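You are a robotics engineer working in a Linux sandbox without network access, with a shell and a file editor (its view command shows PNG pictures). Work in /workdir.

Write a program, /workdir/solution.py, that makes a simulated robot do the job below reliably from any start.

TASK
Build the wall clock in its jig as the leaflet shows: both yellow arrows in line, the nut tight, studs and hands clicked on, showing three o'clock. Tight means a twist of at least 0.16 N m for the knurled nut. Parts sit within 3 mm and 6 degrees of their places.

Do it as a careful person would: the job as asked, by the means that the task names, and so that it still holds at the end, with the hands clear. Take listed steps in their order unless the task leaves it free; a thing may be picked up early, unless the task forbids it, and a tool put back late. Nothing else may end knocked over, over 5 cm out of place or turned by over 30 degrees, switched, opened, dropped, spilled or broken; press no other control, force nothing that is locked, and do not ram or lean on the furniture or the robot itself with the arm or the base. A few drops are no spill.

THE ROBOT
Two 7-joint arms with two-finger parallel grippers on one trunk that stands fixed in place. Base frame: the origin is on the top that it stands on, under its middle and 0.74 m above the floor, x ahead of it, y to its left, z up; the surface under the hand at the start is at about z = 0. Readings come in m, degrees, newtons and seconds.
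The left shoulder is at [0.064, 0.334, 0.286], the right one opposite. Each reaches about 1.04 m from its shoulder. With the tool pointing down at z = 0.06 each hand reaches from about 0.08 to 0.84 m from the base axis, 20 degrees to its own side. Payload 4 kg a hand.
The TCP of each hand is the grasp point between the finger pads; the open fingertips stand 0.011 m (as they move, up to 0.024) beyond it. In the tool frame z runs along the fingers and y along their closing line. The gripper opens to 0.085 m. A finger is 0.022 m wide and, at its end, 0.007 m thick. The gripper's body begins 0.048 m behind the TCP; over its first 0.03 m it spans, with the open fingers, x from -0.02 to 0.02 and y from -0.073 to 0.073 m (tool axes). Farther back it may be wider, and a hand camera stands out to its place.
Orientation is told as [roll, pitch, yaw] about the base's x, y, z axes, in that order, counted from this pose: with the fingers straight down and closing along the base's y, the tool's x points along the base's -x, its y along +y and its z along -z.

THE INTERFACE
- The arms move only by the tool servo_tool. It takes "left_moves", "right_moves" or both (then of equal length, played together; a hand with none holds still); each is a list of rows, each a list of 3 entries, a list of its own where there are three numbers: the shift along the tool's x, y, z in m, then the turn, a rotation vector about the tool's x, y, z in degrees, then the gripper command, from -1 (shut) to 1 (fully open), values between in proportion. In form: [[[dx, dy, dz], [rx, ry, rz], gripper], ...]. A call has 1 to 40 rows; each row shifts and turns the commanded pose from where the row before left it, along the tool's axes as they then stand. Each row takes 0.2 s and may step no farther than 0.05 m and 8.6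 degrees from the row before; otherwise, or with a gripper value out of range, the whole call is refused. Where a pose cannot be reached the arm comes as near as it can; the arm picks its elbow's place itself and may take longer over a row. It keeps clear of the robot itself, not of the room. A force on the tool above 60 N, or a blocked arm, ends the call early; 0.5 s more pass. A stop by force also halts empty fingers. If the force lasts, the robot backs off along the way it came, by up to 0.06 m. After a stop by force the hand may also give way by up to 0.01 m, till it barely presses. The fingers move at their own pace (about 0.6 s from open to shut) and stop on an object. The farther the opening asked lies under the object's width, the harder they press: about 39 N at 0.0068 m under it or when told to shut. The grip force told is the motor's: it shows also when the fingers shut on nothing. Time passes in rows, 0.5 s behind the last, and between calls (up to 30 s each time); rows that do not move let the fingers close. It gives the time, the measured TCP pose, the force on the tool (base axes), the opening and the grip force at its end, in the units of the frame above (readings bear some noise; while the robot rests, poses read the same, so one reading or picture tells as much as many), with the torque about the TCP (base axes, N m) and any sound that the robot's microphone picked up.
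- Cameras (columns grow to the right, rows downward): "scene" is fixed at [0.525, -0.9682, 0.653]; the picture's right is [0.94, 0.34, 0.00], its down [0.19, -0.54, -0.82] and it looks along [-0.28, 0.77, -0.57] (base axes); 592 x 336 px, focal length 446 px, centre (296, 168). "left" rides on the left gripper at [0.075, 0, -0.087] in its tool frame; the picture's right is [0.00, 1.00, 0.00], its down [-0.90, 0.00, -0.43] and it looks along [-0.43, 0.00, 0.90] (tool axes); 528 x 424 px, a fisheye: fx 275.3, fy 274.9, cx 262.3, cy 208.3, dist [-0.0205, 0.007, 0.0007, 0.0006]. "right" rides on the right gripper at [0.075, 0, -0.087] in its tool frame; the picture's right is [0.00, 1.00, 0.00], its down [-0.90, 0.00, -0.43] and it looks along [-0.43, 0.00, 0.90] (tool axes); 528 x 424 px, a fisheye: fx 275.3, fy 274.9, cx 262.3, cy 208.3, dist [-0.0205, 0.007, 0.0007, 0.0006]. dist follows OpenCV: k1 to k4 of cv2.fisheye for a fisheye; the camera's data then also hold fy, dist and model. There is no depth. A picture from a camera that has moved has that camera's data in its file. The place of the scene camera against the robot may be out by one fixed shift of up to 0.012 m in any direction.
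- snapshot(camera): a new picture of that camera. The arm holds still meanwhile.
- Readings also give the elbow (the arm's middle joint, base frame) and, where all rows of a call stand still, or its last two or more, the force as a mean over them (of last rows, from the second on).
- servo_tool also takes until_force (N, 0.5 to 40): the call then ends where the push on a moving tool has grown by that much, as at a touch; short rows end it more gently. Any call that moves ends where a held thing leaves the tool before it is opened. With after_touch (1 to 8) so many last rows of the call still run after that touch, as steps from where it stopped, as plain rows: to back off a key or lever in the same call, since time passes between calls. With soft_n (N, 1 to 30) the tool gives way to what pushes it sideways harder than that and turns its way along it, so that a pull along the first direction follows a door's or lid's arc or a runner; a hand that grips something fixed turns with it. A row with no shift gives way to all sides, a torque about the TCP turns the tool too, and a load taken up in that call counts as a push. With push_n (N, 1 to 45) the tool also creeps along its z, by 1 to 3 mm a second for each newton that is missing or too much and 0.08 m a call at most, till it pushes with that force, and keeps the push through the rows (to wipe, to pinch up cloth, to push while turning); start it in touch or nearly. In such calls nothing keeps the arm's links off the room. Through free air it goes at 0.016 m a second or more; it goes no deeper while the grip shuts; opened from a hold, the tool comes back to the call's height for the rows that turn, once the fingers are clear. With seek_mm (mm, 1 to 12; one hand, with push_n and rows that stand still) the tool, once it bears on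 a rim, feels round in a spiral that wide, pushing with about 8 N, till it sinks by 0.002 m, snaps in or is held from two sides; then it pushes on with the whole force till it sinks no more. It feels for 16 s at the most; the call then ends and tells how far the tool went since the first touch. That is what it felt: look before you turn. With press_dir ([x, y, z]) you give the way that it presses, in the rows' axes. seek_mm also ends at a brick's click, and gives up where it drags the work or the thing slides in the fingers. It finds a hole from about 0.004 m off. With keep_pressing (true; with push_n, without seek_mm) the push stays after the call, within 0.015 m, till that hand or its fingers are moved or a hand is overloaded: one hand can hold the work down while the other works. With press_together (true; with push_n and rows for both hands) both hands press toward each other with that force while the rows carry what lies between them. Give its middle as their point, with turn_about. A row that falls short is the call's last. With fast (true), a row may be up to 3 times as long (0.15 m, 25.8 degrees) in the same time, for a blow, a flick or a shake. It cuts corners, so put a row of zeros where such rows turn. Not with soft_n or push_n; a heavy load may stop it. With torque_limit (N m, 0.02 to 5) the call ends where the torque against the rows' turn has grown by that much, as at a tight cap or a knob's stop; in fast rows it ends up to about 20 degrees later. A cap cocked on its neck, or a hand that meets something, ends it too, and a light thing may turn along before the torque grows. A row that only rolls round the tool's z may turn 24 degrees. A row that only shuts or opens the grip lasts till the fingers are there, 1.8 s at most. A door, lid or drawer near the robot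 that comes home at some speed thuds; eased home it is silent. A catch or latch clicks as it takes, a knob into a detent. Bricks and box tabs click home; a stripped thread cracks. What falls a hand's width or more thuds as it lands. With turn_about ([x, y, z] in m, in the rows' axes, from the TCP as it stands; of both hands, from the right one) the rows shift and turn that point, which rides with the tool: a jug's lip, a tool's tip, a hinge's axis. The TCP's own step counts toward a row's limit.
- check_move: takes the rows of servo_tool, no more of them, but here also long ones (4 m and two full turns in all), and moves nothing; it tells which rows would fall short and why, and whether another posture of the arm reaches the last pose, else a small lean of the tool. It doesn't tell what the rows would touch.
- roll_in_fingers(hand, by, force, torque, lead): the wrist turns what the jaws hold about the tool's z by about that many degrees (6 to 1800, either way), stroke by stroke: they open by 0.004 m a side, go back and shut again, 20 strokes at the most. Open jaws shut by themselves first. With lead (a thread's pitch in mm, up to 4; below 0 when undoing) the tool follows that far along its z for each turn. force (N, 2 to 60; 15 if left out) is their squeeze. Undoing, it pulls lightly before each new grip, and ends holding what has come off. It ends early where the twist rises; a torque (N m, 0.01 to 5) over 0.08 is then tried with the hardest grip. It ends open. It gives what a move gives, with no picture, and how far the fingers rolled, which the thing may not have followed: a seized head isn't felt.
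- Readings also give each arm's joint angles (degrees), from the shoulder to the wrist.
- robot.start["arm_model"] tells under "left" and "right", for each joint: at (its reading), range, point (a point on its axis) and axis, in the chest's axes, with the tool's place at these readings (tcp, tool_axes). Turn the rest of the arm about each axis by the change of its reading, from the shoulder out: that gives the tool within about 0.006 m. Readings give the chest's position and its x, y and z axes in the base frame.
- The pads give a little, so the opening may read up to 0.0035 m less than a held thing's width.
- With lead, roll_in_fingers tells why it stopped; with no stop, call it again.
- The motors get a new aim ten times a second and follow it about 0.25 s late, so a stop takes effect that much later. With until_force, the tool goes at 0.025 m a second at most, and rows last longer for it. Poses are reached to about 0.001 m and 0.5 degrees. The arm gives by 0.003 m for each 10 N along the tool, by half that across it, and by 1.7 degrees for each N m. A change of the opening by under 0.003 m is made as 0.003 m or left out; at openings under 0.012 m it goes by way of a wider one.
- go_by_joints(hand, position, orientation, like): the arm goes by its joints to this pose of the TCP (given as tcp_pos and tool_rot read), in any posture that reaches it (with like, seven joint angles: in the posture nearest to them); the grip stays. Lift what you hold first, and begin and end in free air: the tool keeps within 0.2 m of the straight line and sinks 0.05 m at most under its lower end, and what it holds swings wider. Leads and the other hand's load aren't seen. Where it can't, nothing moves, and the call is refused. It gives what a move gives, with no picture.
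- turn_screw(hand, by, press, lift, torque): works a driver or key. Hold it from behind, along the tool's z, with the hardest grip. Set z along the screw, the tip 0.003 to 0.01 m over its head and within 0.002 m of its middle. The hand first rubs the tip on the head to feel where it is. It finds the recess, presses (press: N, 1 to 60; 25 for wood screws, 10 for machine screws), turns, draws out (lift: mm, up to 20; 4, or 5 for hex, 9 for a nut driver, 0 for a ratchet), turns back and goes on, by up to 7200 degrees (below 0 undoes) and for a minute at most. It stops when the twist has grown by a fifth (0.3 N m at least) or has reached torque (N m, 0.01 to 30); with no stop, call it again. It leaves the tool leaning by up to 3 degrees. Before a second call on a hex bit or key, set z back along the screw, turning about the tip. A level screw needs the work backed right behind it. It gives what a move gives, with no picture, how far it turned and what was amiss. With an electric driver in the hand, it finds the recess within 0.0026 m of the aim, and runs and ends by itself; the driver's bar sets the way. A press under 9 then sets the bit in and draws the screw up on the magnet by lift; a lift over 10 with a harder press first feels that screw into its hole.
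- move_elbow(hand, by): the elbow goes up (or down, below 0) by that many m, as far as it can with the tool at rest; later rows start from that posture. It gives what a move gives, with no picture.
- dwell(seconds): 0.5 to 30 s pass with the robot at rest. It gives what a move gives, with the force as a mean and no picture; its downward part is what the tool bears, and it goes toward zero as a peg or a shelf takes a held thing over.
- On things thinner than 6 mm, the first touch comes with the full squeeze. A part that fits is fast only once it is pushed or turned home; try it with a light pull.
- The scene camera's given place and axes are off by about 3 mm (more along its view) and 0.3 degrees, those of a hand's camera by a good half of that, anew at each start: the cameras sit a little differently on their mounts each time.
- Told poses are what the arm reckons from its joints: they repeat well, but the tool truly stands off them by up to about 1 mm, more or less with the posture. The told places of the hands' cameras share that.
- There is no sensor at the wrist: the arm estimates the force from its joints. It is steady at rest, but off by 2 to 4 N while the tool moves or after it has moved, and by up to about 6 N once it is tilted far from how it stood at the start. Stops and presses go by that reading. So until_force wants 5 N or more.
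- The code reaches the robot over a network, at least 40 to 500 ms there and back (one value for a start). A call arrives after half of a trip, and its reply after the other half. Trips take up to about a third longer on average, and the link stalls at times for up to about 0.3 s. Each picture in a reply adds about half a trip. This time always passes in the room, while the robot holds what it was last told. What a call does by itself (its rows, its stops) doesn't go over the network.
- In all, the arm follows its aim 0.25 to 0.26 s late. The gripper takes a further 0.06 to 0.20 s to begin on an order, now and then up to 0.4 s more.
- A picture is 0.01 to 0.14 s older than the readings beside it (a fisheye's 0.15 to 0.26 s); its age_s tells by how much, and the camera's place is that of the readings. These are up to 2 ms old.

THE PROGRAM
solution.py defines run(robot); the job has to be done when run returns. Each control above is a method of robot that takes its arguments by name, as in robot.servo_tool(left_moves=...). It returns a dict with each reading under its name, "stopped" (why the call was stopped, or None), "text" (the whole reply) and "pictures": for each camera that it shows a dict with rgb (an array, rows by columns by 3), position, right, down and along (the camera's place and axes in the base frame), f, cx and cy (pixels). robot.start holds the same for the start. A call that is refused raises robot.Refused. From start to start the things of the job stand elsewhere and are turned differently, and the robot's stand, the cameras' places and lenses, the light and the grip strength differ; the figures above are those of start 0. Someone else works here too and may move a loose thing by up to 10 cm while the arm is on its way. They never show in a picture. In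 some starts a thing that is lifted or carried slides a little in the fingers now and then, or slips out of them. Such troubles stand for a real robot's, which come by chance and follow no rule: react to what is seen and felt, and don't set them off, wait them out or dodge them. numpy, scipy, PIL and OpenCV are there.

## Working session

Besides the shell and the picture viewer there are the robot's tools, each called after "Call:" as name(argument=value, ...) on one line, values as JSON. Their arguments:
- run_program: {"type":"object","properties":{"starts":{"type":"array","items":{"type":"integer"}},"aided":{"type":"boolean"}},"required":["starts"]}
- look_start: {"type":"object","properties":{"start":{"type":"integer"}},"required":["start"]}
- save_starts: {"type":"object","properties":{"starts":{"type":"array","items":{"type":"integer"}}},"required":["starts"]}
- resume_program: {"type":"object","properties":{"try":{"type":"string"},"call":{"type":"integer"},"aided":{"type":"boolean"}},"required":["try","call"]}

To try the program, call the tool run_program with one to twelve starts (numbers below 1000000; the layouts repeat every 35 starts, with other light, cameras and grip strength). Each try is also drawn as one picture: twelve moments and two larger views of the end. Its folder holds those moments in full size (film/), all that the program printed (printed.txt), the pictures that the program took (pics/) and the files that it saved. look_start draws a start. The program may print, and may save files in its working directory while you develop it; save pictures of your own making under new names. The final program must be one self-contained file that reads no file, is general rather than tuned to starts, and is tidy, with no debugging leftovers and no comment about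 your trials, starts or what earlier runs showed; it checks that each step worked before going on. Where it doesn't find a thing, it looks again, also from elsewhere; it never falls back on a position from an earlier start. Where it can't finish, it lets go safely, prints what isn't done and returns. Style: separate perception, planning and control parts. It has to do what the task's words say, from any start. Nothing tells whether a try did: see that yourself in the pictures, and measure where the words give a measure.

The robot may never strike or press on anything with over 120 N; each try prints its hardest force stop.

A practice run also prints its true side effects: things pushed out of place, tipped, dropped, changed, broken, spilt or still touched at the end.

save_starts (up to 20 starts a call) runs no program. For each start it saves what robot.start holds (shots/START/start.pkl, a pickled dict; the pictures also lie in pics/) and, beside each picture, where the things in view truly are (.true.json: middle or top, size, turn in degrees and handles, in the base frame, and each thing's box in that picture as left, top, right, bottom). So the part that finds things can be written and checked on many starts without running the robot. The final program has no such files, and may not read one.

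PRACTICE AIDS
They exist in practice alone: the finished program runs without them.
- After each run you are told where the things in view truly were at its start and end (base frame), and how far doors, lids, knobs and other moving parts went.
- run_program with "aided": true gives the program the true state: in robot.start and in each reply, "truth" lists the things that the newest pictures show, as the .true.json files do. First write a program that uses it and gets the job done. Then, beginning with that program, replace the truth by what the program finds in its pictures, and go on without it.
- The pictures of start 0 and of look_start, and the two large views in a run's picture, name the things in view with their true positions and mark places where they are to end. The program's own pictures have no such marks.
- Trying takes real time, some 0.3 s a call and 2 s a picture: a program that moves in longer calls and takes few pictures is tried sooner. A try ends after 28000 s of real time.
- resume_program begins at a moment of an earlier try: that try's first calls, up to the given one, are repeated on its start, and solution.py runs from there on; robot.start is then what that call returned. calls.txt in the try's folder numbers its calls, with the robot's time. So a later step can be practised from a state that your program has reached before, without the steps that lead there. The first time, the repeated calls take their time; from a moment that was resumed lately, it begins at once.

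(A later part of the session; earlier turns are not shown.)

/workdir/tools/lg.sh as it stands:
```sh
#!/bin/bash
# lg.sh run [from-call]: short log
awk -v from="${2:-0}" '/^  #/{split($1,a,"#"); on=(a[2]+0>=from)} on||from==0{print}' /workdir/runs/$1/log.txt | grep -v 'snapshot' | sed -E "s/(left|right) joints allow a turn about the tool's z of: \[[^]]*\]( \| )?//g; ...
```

Call:
run_program(starts=[0,1,2,3,6,7,9,12,13,16,18,23], aided=true)

```text
start 0: the program ran to its end; ended at 1074 s after 602 calls; force stops 0; side effects: none; picture: runs/025_start0/film.png
truly, at the start (base frame, m): clock movement middle [0.059, -0.157, 0.026], turned -17.0 degrees; rubber washer middle [0.356, -0.302, 0.019], turned -45.0 degrees; poured disc middle [0.214, 0.066, 0.057], turned -20.0 degrees; steel washer middle [0.392, -0.339, 0.019], turned -45.0 degrees; knurled nut middle [0.467, -0.342, 0.012], turned 41.0 degrees; hour hand middle [0.408, -0.296, 0.022], turned -51.0 degrees; minute hand middle [0.471, -0.287, 0.018], turned -135.0 degrees; gold hour stud middle [0.26, -0.408, 0.008], turned -149.0 degrees; white hour stud middle [0.216, -0.215, 0.006], turned -86.0 degrees; white hour stud middle [0.629, -0.381, 0.006], turned 169.0 degrees; gold hour stud middle [0.204, -0.339, 0.008], turned 172.0 degrees; white hour stud middle [0.434, -0.006, 0.006], turned 36.0 degrees; white hour stud middle [0.321, -0.37, 0.006], turned -72.0 degrees; gold hour stud middle [0.687, -0.23, 0.008], turned -142.0 degrees; white hour stud middle [0.691, -0.112, 0.006], turned 11.0 degrees; white hour stud middle [0.574, -0.308, 0.006], turned -75.0 degrees
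truly, at the end (base frame, m): clock movement middle [0.323, -0.128, 0.07], turned -49.0 degrees; poured disc middle [0.316, -0.134, 0.064], turned -49.0 degrees; steel washer middle [0.175, -0.14, 0.001], turned 136.0 degrees; knurled nut middle [0.467, -0.342, 0.012], turned 41.0 degrees; hour hand middle [0.408, -0.296, 0.022], turned -51.0 degrees; minute hand middle [0.471, -0.287, 0.018], turned -135.0 degrees; gold hour stud middle [0.26, -0.408, 0.008], turned -149.0 degrees; white hour stud middle [0.216, -0.215, 0.006], turned -86.0 degrees; white hour stud middle [0.629, -0.381, 0.006], turned 169.0 degrees; gold hour stud middle [0.204, -0.339, 0.008], turned 172.0 degrees; white hour stud middle [0.434, -0.006, 0.006], turned 36.0 degrees; white hour stud middle [0.321, -0.37, 0.006], turned -72.0 degrees; gold hour stud middle [0.687, -0.23, 0.008], turned -142.0 degrees; white hour stud middle [0.691, -0.112, 0.006], turned 11.0 degrees; white hour stud middle [0.574, -0.308, 0.006], turned -75.0 degrees; gold hour stud middle [0.316, -0.467, 0.008], turned 51.0 degrees

start 1: the program ran to its end; ended at 2346 s after 917 calls; force stops 0; side effects: none; picture: runs/025_start1/film.png
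truly, at the start (base frame, m): clock movement middle [0.103, -0.088, 0.026], turned 122.0 degrees; rubber washer middle [0.356, -0.302, 0.019], turned -45.0 degrees; poured disc middle [0.214, 0.066, 0.057], turned -20.0 degrees; steel washer middle [0.392, -0.339, 0.019], turned -45.0 degrees; knurled nut middle [0.449, -0.366, 0.012], turned 39.0 degrees; hour hand middle [0.409, -0.293, 0.022], turned -45.0 degrees; minute hand middle [0.43, -0.272, 0.019], turned -136.0 degrees; gold hour stud middle [0.573, -0.337, 0.008], turned -54.0 degrees; white hour stud middle [0.465, -0.502, 0.006], turned -140.0 degrees; white hour stud middle [0.439, -0.069, 0.006], turned -3.0 degrees; gold hour stud middle [0.588, -0.376, 0.008], turned -129.0 degrees; white hour stud middle [0.323, -0.365, 0.006], turned 33.0 degrees; white hour stud middle [0.265, -0.417, 0.006], turned -58.0 degrees; gold hour stud middle [0.274, -0.244, 0.008], turned 27.0 degrees; white hour stud middle [0.402, -0.21, 0.008], turned 11.0 degrees; white hour stud middle [0.352, 0.012, 0.006], turned -167.0 degrees
truly, at the end (base frame, m): clock movement middle [0.329, -0.122, 0.066], turned -45.0 degrees; poured disc middle [0.323, -0.129, 0.059], turned -45.0 degrees; steel washer middle [0.323, -0.129, 0.067], turned -29.0 degrees; knurled nut middle [0.449, -0.366, 0.012], turned 39.0 degrees; hour hand middle [0.409, -0.293, 0.022], turned -45.0 degrees; minute hand middle [0.43, -0.272, 0.019], turned -136.0 degrees; gold hour stud middle [0.573, -0.337, 0.008], turned -54.0 degrees; white hour stud middle [0.465, -0.502, 0.006], turned -140.0 degrees; white hour stud middle [0.439, -0.069, 0.006], turned -3.0 degrees; gold hour stud middle [0.588, -0.376, 0.008], turned -129.0 degrees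; white hour stud middle [0.323, -0.365, 0.006], turned 33.0 degrees; white hour stud middle [0.265, -0.417, 0.006], turned -58.0 degrees; gold hour stud middle [0.274, -0.244, 0.008], turned 27.0 degrees; white hour stud middle [0.355, -0.4, 0.006], turned 45.0 degrees; white hour stud middle [0.352, 0.012, 0.006], turned -167.0 degrees; gold hour stud middle [0.154, -0.137, 0.008], turned 75.0 degrees

start 2: the program ran to its end; ended at 1553 s after 741 calls; force stops 0; side effects: none; picture: runs/025_start2/film.png
truly, at the start (base frame, m): clock movement middle [0.062, -0.203, 0.026], turned 128.0 degrees; rubber washer middle [0.32, -0.267, 0.019], turned -45.0 degrees; poured disc middle [0.179, 0.101, 0.057], turned -20.0 degrees; steel washer middle [0.357, -0.303, 0.019], turned -45.0 degrees; knurled nut middle [0.408, -0.313, 0.012], turned 29.0 degrees; hour hand middle [0.374, -0.258, 0.022], turned -45.0 degrees; minute hand middle [0.425, -0.264, 0.018], turned -134.0 degrees; gold hour stud middle [0.553, -0.282, 0.008], turned -147.0 degrees; white hour stud middle [0.209, -0.279, 0.006], turned 154.0 degrees; white hour stud middle [0.16, -0.296, 0.006], turned -179.0 degrees; gold hour stud middle [0.261, -0.155, 0.014], turned -122.0 degrees; white hour stud middle [0.248, -0.035, 0.012], turned -31.0 degrees; white hour stud middle [0.413, -0.04, 0.006], turned -95.0 degrees; gold hour stud middle [0.287, 0.069, 0.008], turned 148.0 degrees; white hour stud middle [0.088, -0.049, 0.006], turned 100.0 degrees; white hour stud middle [0.233, -0.207, 0.006], turned 40.0 degrees
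truly, at the end (base frame, m): clock movement middle [0.295, -0.087, 0.066], turned -45.0 degrees; poured disc middle [0.288, -0.094, 0.059], turned -45.0 degrees; steel washer middle [0.361, -0.298, 0.017], turned -51.0 degrees; knurled nut middle [0.408, -0.313, 0.012], turned 29.0 degrees; hour hand middle [0.374, -0.258, 0.022], turned -45.0 degrees; minute hand middle [0.425, -0.264, 0.018], turned -134.0 degrees; gold hour stud middle [0.553, -0.282, 0.008], turned -147.0 degrees; white hour stud middle [0.209, -0.279, 0.006], turned 154.0 degrees; white hour stud middle [0.16, -0.296, 0.006], turned -179.0 degrees; gold hour stud middle [0.287, 0.069, 0.008], turned 148.0 degrees; white hour stud middle [0.088, -0.049, 0.006], turned 100.0 degrees; white hour stud middle [0.233, -0.207, 0.006], turned 40.0 degrees; gold hour stud middle [0.338, 0.055, 0.007], turned -150.0 degrees; white hour stud middle [0.144, -0.173, 0.006], turned -151.0 degrees; white hour stud middle [0.157, -0.102, 0.006], turned -101.0 degrees; clock leaflet middle [0.503, 0.121, 0.133], turned -45.0 degrees

start 3: the program ran to its end; ended at 12 s after 5 calls; force stops 0; side effects: none; picture: runs/025_start3/film.png
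truly, at the start (base frame, m): clock movement middle [0.141, -0.153, 0.026], turned -87.0 degrees; rubber washer middle [0.32, -0.267, 0.019], turned -45.0 degrees; poured disc middle [0.179, 0.101, 0.057], turned -20.0 degrees; steel washer middle [0.368, -0.315, 0.014], turned -42.0 degrees; knurled nut middle [0.413, -0.327, 0.012], turned 45.0 degrees; hour hand middle [0.374, -0.258, 0.022], turned -45.0 degrees; minute hand middle [0.425, -0.243, 0.028], turned -140.0 degrees; gold hour stud middle [0.492, -0.379, 0.008], turned 12.0 degrees; white hour stud middle [0.657, -0.107, 0.006], turned -175.0 degrees; white hour stud middle [0.603, -0.244, 0.006], turned 138.0 degrees; gold hour stud middle [0.322, -0.356, 0.008], turned 150.0 degrees; white hour stud middle [0.534, -0.265, 0.006], turned -17.0 degrees; white hour stud middle [0.225, -0.206, 0.006], turned -120.0 degrees; gold hour stud middle [0.221, -0.273, 0.008], turned 90.0 degrees; white hour stud middle [0.62, -0.125, 0.006], turned 167.0 degrees; white hour stud middle [0.597, -0.189, 0.006], turned -78.0 degrees
truly, at the end (base frame, m): clock movement middle [0.141, -0.153, 0.026], turned -87.0 degrees; rubber washer middle [0.32, -0.267, 0.019], turned -45.0 degrees; poured disc middle [0.179, 0.101, 0.057], turned -20.0 degrees; steel washer middle [0.368, -0.315, 0.014], turned -42.0 degrees; knurled nut middle [0.413, -0.327, 0.012], turned 45.0 degrees; hour hand middle [0.374, -0.258, 0.022], turned -45.0 degrees; minute hand middle [0.425, -0.243, 0.028], turned -140.0 degrees; gold hour stud middle [0.492, -0.379, 0.008], turned 12.0 degrees; white hour stud middle [0.657, -0.107, 0.006], turned -175.0 degrees; white hour stud middle [0.603, -0.244, 0.006], turned 138.0 degrees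; gold hour stud middle [0.322, -0.356, 0.008], turned 150.0 degrees; white hour stud middle [0.534, -0.265, 0.006], turned -17.0 degrees; white hour stud middle [0.225, -0.206, 0.006], turned -120.0 degrees; gold hour stud middle [0.221, -0.273, 0.008], turned 90.0 degrees; white hour stud middle [0.62, -0.125, 0.006], turned 167.0 degrees; white hour stud middle [0.597, -0.189, 0.006], turned -78.0 degrees

start 6: the program ran to its end; ended at 1974 s after 746 calls; force stops 0; side effects: none; picture: runs/025_start6/film.png
truly, at the start (base frame, m): clock movement middle [0.123, -0.13, 0.026], turned -103.0 degrees; rubber washer middle [0.356, -0.302, 0.019], turned -45.0 degrees; poured disc middle [0.214, 0.066, 0.057], turned -20.0 degrees; steel washer middle [0.392, -0.339, 0.019], turned -45.0 degrees; knurled nut middle [0.444, -0.36, 0.012], turned 40.0 degrees; hour hand middle [0.409, -0.293, 0.022], turned -45.0 degrees; minute hand middle [0.452, -0.26, 0.02], turned 135.0 degrees; gold hour stud middle [0.539, -0.103, 0.008], turned -174.0 degrees; white hour stud middle [0.407, -0.191, 0.006], turned -36.0 degrees; white hour stud middle [0.495, -0.251, 0.013], turned 152.0 degrees; gold hour stud middle [0.247, -0.395, 0.008], turned -100.0 degrees; white hour stud middle [0.393, -0.109, 0.012], turned 46.0 degrees; white hour stud middle [0.257, -0.271, 0.006], turned -154.0 degrees; gold hour stud middle [0.298, -0.351, 0.008], turned -124.0 degrees; white hour stud middle [0.656, -0.282, 0.006], turned -55.0 degrees; white hour stud middle [0.229, -0.038, 0.006], turned -112.0 degrees
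truly, at the end (base frame, m): clock movement middle [0.33, -0.122, 0.066], turned -44.0 degrees; poured disc middle [0.324, -0.129, 0.059], turned -44.0 degrees; knurled nut middle [0.324, -0.129, 0.071], turned -58.0 degrees; hour hand middle [0.409, -0.293, 0.022], turned -45.0 degrees; minute hand middle [0.452, -0.26, 0.02], turned 135.0 degrees; gold hour stud middle [0.539, -0.103, 0.008], turned -174.0 degrees; white hour stud middle [0.407, -0.191, 0.006], turned -36.0 degrees; white hour stud middle [0.495, -0.251, 0.013], turned 152.0 degrees; gold hour stud middle [0.247, -0.395, 0.008], turned -100.0 degrees; white hour stud middle [0.257, -0.271, 0.006], turned -154.0 degrees; gold hour stud middle [0.298, -0.351, 0.008], turned -124.0 degrees; white hour stud middle [0.656, -0.282, 0.006], turned -55.0 degrees; white hour stud middle [0.229, -0.038, 0.006], turned -112.0 degrees; gold hour stud middle [0.309, -0.435, 0.008], turned -87.0 degrees; white hour stud middle [0.419, 0.001, 0.006], turned 122.0 degrees; white hour stud middle [0.329, 0.016, 0.006], turned 159.0 degrees

start 7: the simulator could not run this start; take another

start 9: the program ran to its end; ended at 884 s after 369 calls; force stops 1, the hardest at 65 N; side effects: none; picture: runs/025_start9/film.png
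truly, at the start (base frame, m): clock movement middle [0.086, 0.234, 0.026], turned 2.0 degrees; rubber washer middle [0.138, 0.035, 0.019], turned -90.0 degrees; poured disc middle [0.298, 0.395, 0.057], turned -65.0 degrees; steel washer middle [0.138, -0.017, 0.019], turned -90.0 degrees; knurled nut middle [0.163, -0.062, 0.012], turned -13.0 degrees; hour hand middle [0.182, 0.003, 0.022], turned -90.0 degrees; minute hand middle [0.239, -0.021, 0.012], turned -176.0 degrees; gold hour stud middle [0.405, 0.251, 0.008], turned 74.0 degrees; white hour stud middle [0.411, -0.091, 0.006], turned -166.0 degrees; white hour stud middle [0.107, 0.135, 0.006], turned -81.0 degrees; gold hour stud middle [0.485, -0.063, 0.008], turned 118.0 degrees; white hour stud middle [0.102, 0.102, 0.006], turned 26.0 degrees; white hour stud middle [0.149, 0.084, 0.006], turned 34.0 degrees; gold hour stud middle [0.201, -0.201, 0.008], turned 110.0 degrees; white hour stud middle [0.396, 0.155, 0.006], turned -55.0 degrees; white hour stud middle [0.017, 0.237, 0.006], turned -87.0 degrees
truly, at the end (base frame, m): clock movement middle [0.247, 0.18, 0.066], turned -89.0 degrees; poured disc middle [0.238, 0.18, 0.059], turned -90.0 degrees; steel washer middle [0.239, 0.18, 0.067], turned -104.0 degrees; knurled nut middle [0.238, 0.18, 0.071], turned -56.0 degrees; hour hand middle [0.182, 0.003, 0.022], turned -90.0 degrees; minute hand middle [0.239, -0.021, 0.012], turned -176.0 degrees; gold hour stud middle [0.312, 0.18, 0.067], turned 58.0 degrees; white hour stud middle [0.411, -0.091, 0.006], turned -166.0 degrees; white hour stud middle [0.107, 0.135, 0.006], turned -81.0 degrees; gold hour stud middle [0.485, -0.063, 0.008], turned 118.0 degrees; white hour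 stud middle [0.102, 0.102, 0.006], turned 26.0 degrees; white hour stud middle [0.149, 0.084, 0.006], turned 34.0 degrees; gold hour stud middle [0.201, -0.201, 0.008], turned 110.0 degrees; white hour stud middle [0.396, 0.155, 0.006], turned -55.0 degrees; white hour stud middle [0.017, 0.237, 0.006], turned -87.0 degrees; gold hour stud middle [0.401, 0.204, 0.008], turned 174.0 degrees

start 12: the program ran to its end; ended at 2709 s after 1008 calls; force stops 0; side effects: none; picture: runs/025_start12/film.png
truly, at the start (base frame, m): clock movement middle [0.094, -0.193, 0.026], turned -27.0 degrees; rubber washer middle [0.32, -0.267, 0.019], turned -45.0 degrees; poured disc middle [0.179, 0.101, 0.057], turned -20.0 degrees; steel washer middle [0.357, -0.303, 0.019], turned -45.0 degrees; knurled nut middle [0.409, -0.317, 0.012], turned 52.0 degrees; hour hand middle [0.374, -0.258, 0.022], turned -45.0 degrees; minute hand middle [0.416, -0.25, 0.027], turned -139.0 degrees; gold hour stud middle [0.469, -0.317, 0.009], turned -134.0 degrees; white hour stud middle [0.29, -0.199, 0.008], turned -74.0 degrees; white hour stud middle [0.514, -0.36, 0.006], turned 91.0 degrees; gold hour stud middle [0.529, -0.104, 0.008], turned -39.0 degrees; white hour stud middle [0.134, -0.067, 0.006], turned 33.0 degrees; white hour stud middle [0.369, 0.035, 0.006], turned -18.0 degrees; gold hour stud middle [0.656, -0.204, 0.008], turned 134.0 degrees; white hour stud middle [0.325, 0.029, 0.006], turned 179.0 degrees; white hour stud middle [0.336, -0.141, 0.012], turned -43.0 degrees
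truly, at the end (base frame, m): clock movement middle [0.295, -0.087, 0.066], turned -45.0 degrees; poured disc middle [0.289, -0.094, 0.059], turned -45.0 degrees; knurled nut middle [0.289, -0.093, 0.071], turned 44.0 degrees; hour hand middle [0.374, -0.258, 0.022], turned -45.0 degrees; minute hand middle [0.416, -0.25, 0.027], turned -139.0 degrees; gold hour stud middle [0.236, -0.041, 0.067], turned -138.0 degrees; white hour stud middle [0.238, -0.241, 0.008], turned -74.0 degrees; white hour stud middle [0.514, -0.36, 0.006], turned 91.0 degrees; gold hour stud middle [0.341, -0.042, 0.067], turned -43.0 degrees; white hour stud middle [0.134, -0.067, 0.006], turned 33.0 degrees; white hour stud middle [0.369, 0.035, 0.006], turned -18.0 degrees; gold hour stud middle [0.341, -0.146, 0.067], turned 120.0 degrees; white hour stud middle [0.325, 0.029, 0.006], turned 179.0 degrees; white hour stud middle [0.139, -0.12, 0.006], turned 90.0 degrees; gold hour stud middle [0.236, -0.146, 0.067], turned -5.0 degrees; white hour stud middle [0.076, 0.023, 0.006], turned -94.0 degrees

start 13: the program did not end by itself; ended at 897 s after 475 calls; force stops 0; side effects: none; picture: runs/025_start13/film.png
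truly, at the start (base frame, m): clock movement middle [0.139, -0.192, 0.026], turned -155.0 degrees; rubber washer middle [0.356, -0.302, 0.019], turned -45.0 degrees; poured disc middle [0.214, 0.066, 0.057], turned -20.0 degrees; steel washer middle [0.392, -0.339, 0.019], turned -45.0 degrees; knurled nut middle [0.429, -0.376, 0.022], turned 45.0 degrees; hour hand middle [0.409, -0.293, 0.022], turned -45.0 degrees; minute hand middle [0.445, -0.272, 0.022], turned -135.0 degrees; gold hour stud middle [0.478, -0.068, 0.008], turned 116.0 degrees; white hour stud middle [0.641, -0.22, 0.006], turned -146.0 degrees; white hour stud middle [0.406, -0.007, 0.006], turned -38.0 degrees; gold hour stud middle [0.35, -0.427, 0.008], turned 45.0 degrees; white hour stud middle [0.284, -0.229, 0.008], turned -95.0 degrees; white hour stud middle [0.439, -0.055, 0.006], turned -7.0 degrees; gold hour stud middle [0.362, -0.035, 0.008], turned 174.0 degrees; white hour stud middle [0.214, -0.087, 0.006], turned -44.0 degrees; white hour stud middle [0.213, -0.384, 0.006], turned 157.0 degrees
truly, at the end (base frame, m): clock movement middle [0.139, -0.192, 0.026], turned -155.0 degrees; rubber washer middle [0.356, -0.302, 0.019], turned -45.0 degrees; poured disc middle [0.214, 0.066, 0.057], turned -20.0 degrees; steel washer middle [0.392, -0.339, 0.019], turned -45.0 degrees; knurled nut middle [0.429, -0.376, 0.022], turned 45.0 degrees; hour hand middle [0.409, -0.293, 0.022], turned -45.0 degrees; minute hand middle [0.445, -0.272, 0.022], turned -135.0 degrees; gold hour stud middle [0.478, -0.068, 0.008], turned 116.0 degrees; white hour stud middle [0.641, -0.22, 0.006], turned -146.0 degrees; white hour stud middle [0.406, -0.007, 0.006], turned -38.0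 degrees; gold hour stud middle [0.35, -0.427, 0.008], turned 45.0 degrees; white hour stud middle [0.28, -0.274, 0.006], turned 48.0 degrees; white hour stud middle [0.439, -0.055, 0.006], turned -7.0 degrees; gold hour stud middle [0.354, 0.021, 0.008], turned -171.0 degrees; white hour stud middle [0.174, -0.103, 0.006], turned -90.0 degrees; white hour stud middle [0.213, -0.384, 0.006], turned 157.0 degrees

start 16: the program ran to its end; ended at 1803 s after 762 calls; force stops 0; side effects: none; picture: runs/025_start16/film.png
truly, at the start (base frame, m): clock movement middle [0.092, -0.196, 0.026], turned 83.0 degrees; rubber washer middle [0.356, -0.302, 0.019], turned -45.0 degrees; poured disc middle [0.214, 0.066, 0.057], turned -20.0 degrees; steel washer middle [0.392, -0.339, 0.019], turned -45.0 degrees; knurled nut middle [0.429, -0.375, 0.022], turned 45.0 degrees; hour hand middle [0.414, -0.308, 0.022], turned -43.0 degrees; minute hand middle [0.453, -0.264, 0.021], turned -137.0 degrees; gold hour stud middle [0.555, -0.444, 0.008], turned -3.0 degrees; white hour stud middle [0.211, -0.316, 0.006], turned -121.0 degrees; white hour stud middle [0.246, -0.192, 0.006], turned -138.0 degrees; gold hour stud middle [0.434, -0.042, 0.008], turned 179.0 degrees; white hour stud middle [0.381, -0.029, 0.006], turned -54.0 degrees; white hour stud middle [0.269, -0.015, 0.006], turned -164.0 degrees; gold hour stud middle [0.606, -0.289, 0.008], turned 145.0 degrees; white hour stud middle [0.501, -0.314, 0.016], turned 152.0 degrees; white hour stud middle [0.277, -0.328, 0.006], turned 92.0 degrees
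truly, at the end (base frame, m): clock movement middle [0.33, -0.122, 0.066], turned -46.0 degrees; poured disc middle [0.324, -0.128, 0.059], turned -47.0 degrees; knurled nut middle [0.324, -0.129, 0.071], turned -62.0 degrees; hour hand middle [0.414, -0.308, 0.022], turned -43.0 degrees; minute hand middle [0.453, -0.264, 0.021], turned -137.0 degrees; gold hour stud middle [0.555, -0.444, 0.008], turned -3.0 degrees; white hour stud middle [0.211, -0.316, 0.006], turned -121.0 degrees; white hour stud middle [0.216, -0.237, 0.006], turned -137.0 degrees; gold hour stud middle [0.434, -0.042, 0.008], turned 179.0 degrees; white hour stud middle [0.354, 0.017, 0.006], turned -109.0 degrees; white hour stud middle [0.269, -0.015, 0.006], turned -164.0 degrees; gold hour stud middle [0.606, -0.289, 0.008], turned 145.0 degrees; white hour stud middle [0.501, -0.314, 0.016], turned 152.0 degrees; white hour stud middle [0.277, -0.328, 0.006], turned 92.0 degrees; gold hour stud middle [0.577, -0.144, 0.008], turned -153.0 degrees; white hour stud middle [0.41, 0.029, 0.006], turned 141.0 degrees

start 18: the program ran to its end; ended at 1481 s after 637 calls; force stops 0; side effects: none; picture: runs/025_start18/film.png
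truly, at the start (base frame, m): clock movement middle [0.109, -0.174, 0.026], turned -179.0 degrees; rubber washer middle [0.356, -0.302, 0.019], turned -45.0 degrees; poured disc middle [0.214, 0.066, 0.057], turned -20.0 degrees; steel washer middle [0.392, -0.339, 0.019], turned -45.0 degrees; knurled nut middle [0.437, -0.359, 0.017], turned 46.0 degrees; hour hand middle [0.423, -0.297, 0.021], turned -46.0 degrees; minute hand middle [0.444, -0.272, 0.022], turned -135.0 degrees; gold hour stud middle [0.702, -0.246, 0.008], turned 144.0 degrees; white hour stud middle [0.47, -0.427, 0.006], turned -8.0 degrees; white hour stud middle [0.663, -0.157, 0.006], turned 135.0 degrees; gold hour stud middle [0.241, -0.186, 0.007], turned -63.0 degrees; white hour stud middle [0.482, -0.074, 0.006], turned -67.0 degrees; white hour stud middle [0.45, -0.029, 0.006], turned 24.0 degrees; gold hour stud middle [0.624, -0.379, 0.008], turned -122.0 degrees; white hour stud middle [0.255, -0.257, 0.006], turned 175.0 degrees; white hour stud middle [0.168, -0.102, 0.006], turned 155.0 degrees
truly, at the end (base frame, m): clock movement middle [0.33, -0.122, 0.066], turned -44.0 degrees; poured disc middle [0.324, -0.129, 0.059], turned -45.0 degrees; knurled nut middle [0.324, -0.129, 0.071], turned 71.0 degrees; hour hand middle [0.423, -0.297, 0.021], turned -46.0 degrees; minute hand middle [0.444, -0.272, 0.022], turned -135.0 degrees; gold hour stud middle [0.376, -0.077, 0.067], turned 152.0 degrees; white hour stud middle [0.47, -0.427, 0.006], turned -8.0 degrees; white hour stud middle [0.663, -0.157, 0.006], turned 135.0 degrees; gold hour stud middle [0.241, -0.186, 0.007], turned -63.0 degrees; white hour stud middle [0.482, -0.074, 0.006], turned -67.0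 degrees; white hour stud middle [0.45, -0.029, 0.006], turned 24.0 degrees; gold hour stud middle [0.376, -0.181, 0.067], turned -103.0 degrees; white hour stud middle [0.255, -0.257, 0.006], turned 175.0 degrees; white hour stud middle [0.168, -0.102, 0.006], turned 155.0 degrees; gold hour stud middle [0.272, -0.182, 0.067], turned 166.0 degrees; white hour stud middle [0.187, -0.204, 0.006], turned -48.0 degrees

start 23: the simulator could not run this start; take another
```

```bash
cd /workdir; cat > tools/sb.sh <<'EOF'
#!/bin/bash
# sb.sh RUN: setbacks of all starts
for d in /workdir/runs/$1_start*; do echo "--- ${d##*/}"; awk '/^==/{seat=$0; sub(/ t=.*/,"",seat); sub(/== /,"",seat)} /^(!!|> inventory)/{l=$0; sub(/^!! (Setback: )?/,"",l); gsub(/ cpu.*/,"",l); if(seat!=last){printf "[%s] ", seat; last=seat}; print l}' $d/log.txt | sed -E 's/\(call ([0-9]+)\)/#\1/; s/movement:1 minute hand:1 hour hand:1 knurled nut:1 rubber washer:1 steel washer:1//' | cut -c1-${2:-170}; done
EOF
chmod +x tools/sb.sh; tools/sb.sh 025; free -m | head -2
```

```text
--- 025_start0
> inventory  gold stud:4 white stud:8 disc:1 fixtures 4
[steel washer] the fingers missed the steel washer. #225
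the fingers missed the steel washer. #471
the fingers missed the steel washer. #490
the steel washer doesn't go onto its seat. #557
the fingers missed the steel washer. #583
the fingers missed the steel washer. #599
ABORT repeated
END 1069.0
--- 025_start1
> inventory  gold stud:4 white stud:7 disc:1 fixtures 4
go_by_joints was refused: it found no way there; nothing moved. #175
[steel washer] the steel washer doesn't show on its seat. #369
no steel washer is in sight. #729
no steel washer is in sight. #913
ABORT repeated
END 2338.1
--- 025_start12
> inventory  gold stud:2 white stud:8 disc:1 fixtures 4
[disc] the disc doesn't sit right yet. #503
[steel washer] the left arm didn't get through: stopped in row 1 (left hand): the held thing left the tool; the commanded pose is now the measured one. #555
[stud at 9] no gold stud is in sight. #819
[stud at 1] ABORT time
END 2701.4
--- 025_start13
> inventory  gold stud:4 white stud:8 disc:1 fixtures 4
--- 025_start16
> inventory  gold stud:4 white stud:8 disc:1 fixtures 4
the white stud isn't where it was. #195
the white stud isn't where it was. #333
[knurled nut] the nut isn't down and tight. #495
no knurled nut is in sight. #675
no knurled nut is in sight. #758
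ABORT repeated
END 1795.8
--- 025_start18
> inventory  gold stud:3 white stud:8 disc:1 fixtures 4
[stud at 9] no gold stud is in sight. #493
no gold stud is in sight. #634
ABORT repeated
END 1475.3
--- 025_start2
> inventory  gold stud:3 white stud:8 disc:1 fixtures 4
the fingers missed the white stud. #230
[disc] the disc doesn't sit right yet. #301
[steel washer] the fingers missed the steel washer. #352
no steel washer is in sight. #713
no steel washer is in sight. #741
ABORT repeated
END 1552.5
--- 025_start23
> inventory  gold stud:4 white stud:8 disc:1 fixtures 4
[movement] the left arm didn't get through: stopped in row 2 (left hand): the held thing left the tool; the commanded pose is now the measured one. #280
the movement doesn't go onto its seat. #349
[steel washer] the right arm didn't get through: stopped in row 2 (right hand): the held thing left the tool; the commanded pose is now the measured one. #435
the fingers missed the steel washer. #452
--- 025_start3
Giving up: there is no free way for the right arm. #4
there is no free way for the right arm. #5
Not done: movement, rubber washer, disc, steel washer, knurled nut, stud at 12, stud at 3, stud at 6, stud at 9, stud at 1, stud at 2, stud at 4, stud at 5, stud at 7, st
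END 12.3
--- 025_start6
> inventory movement:1 minute hand:0 hour hand:1 knurled nut:1 rubber washer:1 steel washer:1 gold stud:4 white stud:9 disc:1 fixtures 4
the right arm didn't get through: out of reach. #263
[movement] the movement isn't where it was. #276
[knurled nut] the nut isn't down and tight. #410
no knurled nut is in sight. #625
no knurled nut is in sight. #743
ABORT repeated
END 1966.0
--- 025_start7
> inventory  gold stud:4 white stud:7 disc:1 fixtures 4
[knurled nut] the nut isn't down and tight. #380
--- 025_start9
> inventory  gold stud:4 white stud:8 disc:1 fixtures 4
[stud at 12] the right arm didn't get through: out of reach. #310
the right arm didn't get through: out of reach. #324
the right arm didn't get through: out of reach. #338
the right arm didn't get through: out of reach. #352
the right arm didn't get through: out of reach. #366
ABORT repeated
END 880.1
               total        used        free      shared  buff/cache   available
Mem:            3984         372        2986          13         859        3611
```

```bash
cd /workdir; dmesg 2>/dev/null | grep -i -E 'oom|killed' | tail -5 | cut -c1-220; tail -3 runs/025_start13/log.txt | cut -c1-200; cat runs/025_start13/printed.txt | tail -5 | cut -c1-200; grep -h 'END' runs/025*/log.txt | cut -c1-60; echo; tools/lg.sh 025_start0 214 230 | head -16; tools/lg.sh 025_start2 340 230 | head -15;  tools/lg.sh 025_start12 545 230 | head -14; tools/lg.sh 025_start23 425 230 | head -14
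```

```text
> stock ['v0470', 'v0473'] at [-441.3 -180.8   12.3]:  cpu 1.4
  #474 go_by_joints {} t=894.1 r n=0 p=[ 289.1 -556.9  357.3] r=[10.3, -9.0, -98.0] F=[-0.6, -0.6, -0.4] w=0.0295 g=0.1 q=[-45  -8  -1 106   1  68 126] 
  #475 go_by_joints {} t=896.9 r n=0 p=[ 246.8 -328.4  626.2] r=[24.0, -17.3, -56.7] F=[0.3, -0.1, 0.5] w=0.0295 g=0.0 q=[  1 -25   0  68   0 108 126] 
!! END 1069.0 cpu 156.926358108
!! END 2338.1 cpu 410.728634001
!! END 2701.4 cpu 375.964972366
!! END 1795.8 cpu 260.111587496
!! END 1475.3 cpu 274.215402321
!! END 1552.5 cpu 282.489411172
!! END 12.3 cpu 3.468172009
!! END 1966.0 cpu 356.810658929
!! END 880.1 cpu 147.572349453

> disc seen [-0.4 0.4 52.4] yaw -0.9 tilt 0.8 guess [-0.6 0.6 51.5] cpu 0.1
== steel washer t=401 call 214
> move steel washer@[-100.2 -197.2 18.8] tilt 0 yaw -132.4 tr 0.79 -> steel washer right cost 0.5 slant 0 spare 6.0 w 22.8
 #215 {} t=403.5 r n=1 p=[ 441.3 -162.4 128. ] r=[0.5, -0.5, 165.8] F=[-1.0, -1.8, -0.9] w=0.0351 g=0.0 
 #216 go_by_joints {} t=405.9 l n=0 p=[393.2 73. 404. ] r=[11.1, 7.9, -158.5] F=[-0.9, -0.2, -0.5] w=0.06 g=0.1 
 #217 go_by_joints {} t=408.4 l n=0 p=[246.4 329. 626.4] r=[25.7, 14.5, -117.5] F=[1.9, 1.3, 1.2] w=0.06 g=0.0 
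 #218 {} t=411.4 r n=8 p=[ 393.2 -338.6 86. ] r=[-0.1, 0.0, 122.7] F=[0.4, -1.3, 1.3] w=0.0351 g=0.1 
 #219 dwell {'seconds': 0.5} t=412.6 
> confirm v0220 True steel washer@[-100.4 -197.5 18.8] tilt 0 yaw -132.4 tr 0.79 cpu 0.1
 #221 {} t=414.0 r n=2 p=[ 393.4 -339.1 52.8] r=[-0.1, 0.1, 122.2] F=[-0.1, -1.2, -0.2] w=0.0351 g=0.0 
 #222 {'until_force': 8.0} t=415.5 r n=4 p=[ 393.5 -339.5 40.8] r=[-0.2, 0.1, 122.2] F=[0.7, -2.4, 0.9] w=0.0351 g=0.0 
 #223 {} t=417.2 r n=1 p=[ 393. -339. 40.5] r=[-0.1, 0.1, 122.1] F=[0.6, -2.2, 1.6] w=0.0195 g=0.2 
 #224 {} t=418.2 r n=1 p=[ 393. -339.1 40.6] r=[-0.1, 0.1, 122.1] F=[0.6, -2.4, 1.6] w=0.0345 g=0.1 
 #225 {} t=419.7 r n=3 p=[ 393.2 -339.3 86.1] r=[-0.1, 0.1, 122.2] F=[1.0, -2.4, 0.7] w=0.0345 g=0.0 
!! Setback: the fingers missed the steel washer. (call 225)
 #226 {} t=420.7 r n=2 p=[ 393.3 -339.2 115.9] r=[-0.1, 0.1, 122.2] F=[0.4, -2.3, 0.2] w=0.0345 g=0.0 
 #340 {} t=672.2 l n=1 p=[197.5 -4.2 129.6] r=[-0.8, 0.7, -44.5] F=[0.3, 1.0, 2.2] w=0.06 g=0.1 r n=1 p=[ 378.9 -184.4 133. ] r=[-0.9, -0.5, -44.6] F=[0.3, 0.0, -1.0] w=0.0603 g=0.2 
 #341 dwell {'seconds': 0.5} t=673.4 
> disc seen [-0.8 -0.2 52.3] yaw -0.4 tilt 0.6 guess [-0.7 -0.7 51.6] cpu 0.1
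== steel washer t=673 call 342
> move steel washer@[-100.1 -196.7 18.8] tilt 0 yaw -141.8 tr 0.73 -> steel washer left cost 1.0 slant 0 spare 6.0 w 22.8
 #343 {} t=676.1 l n=1 p=[197.4 -4.1 130.8] r=[-0.8, 0.8, -44.4] F=[-0.3, 0.4, 1.6] w=0.0351 g=0.0 
 #344 go_by_joints {} t=680.4 r n=0 p=[ 246. -328.6 626.3] r=[26.9, -11.3, -69.1] F=[-1.0, -0.5, 0.3] w=0.0603 g=0.0 
 #345 {} t=683.7 l n=12 p=[ 355.7 -303.3 85.9] r=[0.0, 0.3, -37.2] F=[1.4, -0.7, 0.7] w=0.0351 g=0.1 
 #346 dwell {'seconds': 0.5} t=684.9 
> confirm v0347 True steel washer@[ -99.3 -197.1 18.8] tilt 0 yaw -104.1 tr 0.73 cpu 0.1
 #348 {} t=686.5 l n=2 p=[ 357.1 -304.1 53.4] r=[0.0, 0.2, -36.7] F=[-0.8, -1.0, -0.7] w=0.0351 g=0.0 
 #349 {'until_force': 8.0} t=688.2 l n=5 p=[ 356.7 -303.2 41.1] r=[0.1, 0.3, -36.7] F=[-0.7, 0.6, 1.9] w=0.0351 g=0.1 
 #350 {} t=690.2 l n=1 p=[ 356.1 -303.9 41.8] r=[0.2, 0.0, -36.7] F=[0.2, -1.1, 0.4] w=0.02 g=0.1 
 #351 {} t=692.3 l n=1 p=[ 356.5 -303.1 40.9] r=[0.2, -0.1, -36.7] F=[-1.3, -2.7, 0.1] w=0.0351 g=0.0 
 #352 {} t=693.6 l n=3 p=[ 357.1 -302.9 85.7] r=[0.2, 0.0, -36.7] F=[-1.2, -1.2, -1.2] w=0.0351 g=0.0 
> disc seen [-0.1 0.4 52.7] yaw -0.6 tilt 1.1 guess [-0. 0.1 51.4] cpu 0.1
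== steel washer t=1278 call 545
> move steel washer@[-100.5 -196.8 18.6] tilt 0 yaw -133.9 tr 0.75 -> steel washer left cost 1.0 slant 0 spare 6.0 w 22.8
 #546 {} t=1281.4 l n=1 p=[197.1 -3.3 131.7] r=[0.1, 0.4, -44.2] F=[0.5, -0.7, -1.6] w=0.0343 g=0.0 
 #547 go_by_joints {} t=1286.3 r n=0 p=[ 246.6 -328.9 626.1] r=[27.1, -10.8, -70.2] F=[2.9, -0.5, 1.1] w=0.0601 g=0.1 
 #548 {} t=1294.5 l n=12 p=[ 357.4 -303.6 86.2] r=[0.0, 0.0, -28.8] F=[0.3, -0.7, -3.0] w=0.0343 g=0.0 
 #549 dwell {'seconds': 0.5} t=1302.9 
> confirm v0550 True steel washer@[-100. -196.6 18.6] tilt 0 yaw -100.8 tr 0.75 cpu 40.5
 #551 {} t=1341.8 l n=2 p=[ 357.1 -302.1 52.7] r=[0.0, 0.0, -28.8] F=[1.2, -0.7, 0.0] w=0.0343 g=0.1 
 #552 {'until_force': 8.0} t=1344.0 l n=4 p=[ 357.2 -302.8 41.1] r=[0.0, 0.0, -28.8] F=[1.4, -1.1, -0.5] w=0.0343 g=0.1 
 #553 {} t=1350.2 l n=1 p=[ 357.2 -302.8 41.2] r=[0.0, 0.0, -28.8] F=[1.4, -1.1, -0.3] w=0.0218 g=4.1 
 #554 {} t=1351.9 l n=2 p=[ 357.7 -302.8 91.6] r=[-0.1, 0.0, -28.8] F=[0.1, 0.0, -1.7] w=0.0191 g=0.0 
 #555 {} t=1353.0 l n=9 p=[ 357.8 -302.8 91.1] r=[0.0, 0.0, -28.8] F=[0.0, 0.2, -1.4] w=0.0191 g=0.0 stopped in row 1 (left hand): the held thing left the tool; the commanded pose is now the measured one
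 TEXT stopped in row 1 (left hand): the held thing left the tool; the commanded pose is now the measured one
> disc seen [-0.1 -0. 52.1] yaw 0.1 tilt 0.4 guess [-0.5 -0.1 52. ] cpu 0.1
== steel washer t=838 call 425
> move steel washer@[-100.6 -196.5 19. ] tilt 0 yaw -122.8 tr 0.72 -> steel washer right cost 0.5 slant 0 spare 6.0 w 22.8
 #426 {} t=840.8 r n=1 p=[ 446.6 -161.2 131.4] r=[-0.4, 0.0, 165.7] F=[-0.7, -0.7, 1.9] w=0.0351 g=0.1 
 #427 go_by_joints {} t=843.4 l n=0 p=[389.7 71.5 404. ] r=[11.0, 7.7, -159.3] F=[1.3, 0.6, -0.3] w=0.0605 g=0.1 
 #428 go_by_joints {} t=846.1 l n=0 p=[246.3 328.9 626.3] r=[25.4, 14.5, -117.7] F=[0.0, 0.4, -2.6] w=0.0605 g=0.0 
 #429 {} t=848.6 r n=8 p=[ 391.5 -339. 86.7] r=[0.0, -0.2, 162.3] F=[-0.6, 1.9, 1.0] w=0.0351 g=0.0 
 #430 dwell {'seconds': 0.5} t=849.9 
> confirm v0431 True steel washer@[-100.6 -196.3 19. ] tilt 0 yaw 178.5 tr 0.72 cpu 0.1
 #432 {} t=851.6 r n=2 p=[ 391.3 -339. 52.7] r=[0.1, -0.3, 162.4] F=[0.3, -0.2, 3.8] w=0.0351 g=0.0 
 #433 {'until_force': 8.0} t=853.1 r n=4 p=[ 392.4 -338.7 41.4] r=[0.0, -0.2, 162.4] F=[-0.2, 0.9, 3.5] w=0.0351 g=0.0 
 #434 {} t=854.3 r n=1 p=[ 392.3 -338.8 41.6] r=[-0.3, 0.1, 162.3] F=[-0.1, 0.8, 2.9] w=0.0211 g=17.5 
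 #435 {} t=855.4 r n=2 p=[ 391.6 -338.3 86. ] r=[0.1, 0.3, 162.3] F=[0.7, -0.3, -0.3] w=0.0195 g=0.1 stopped in row 2 (right hand): the held thing left the tool; the commanded pose is now the measured one
 TEXT stopped in row 2 (right hand): the held thing left the tool; the commanded pose is now the measured one
```

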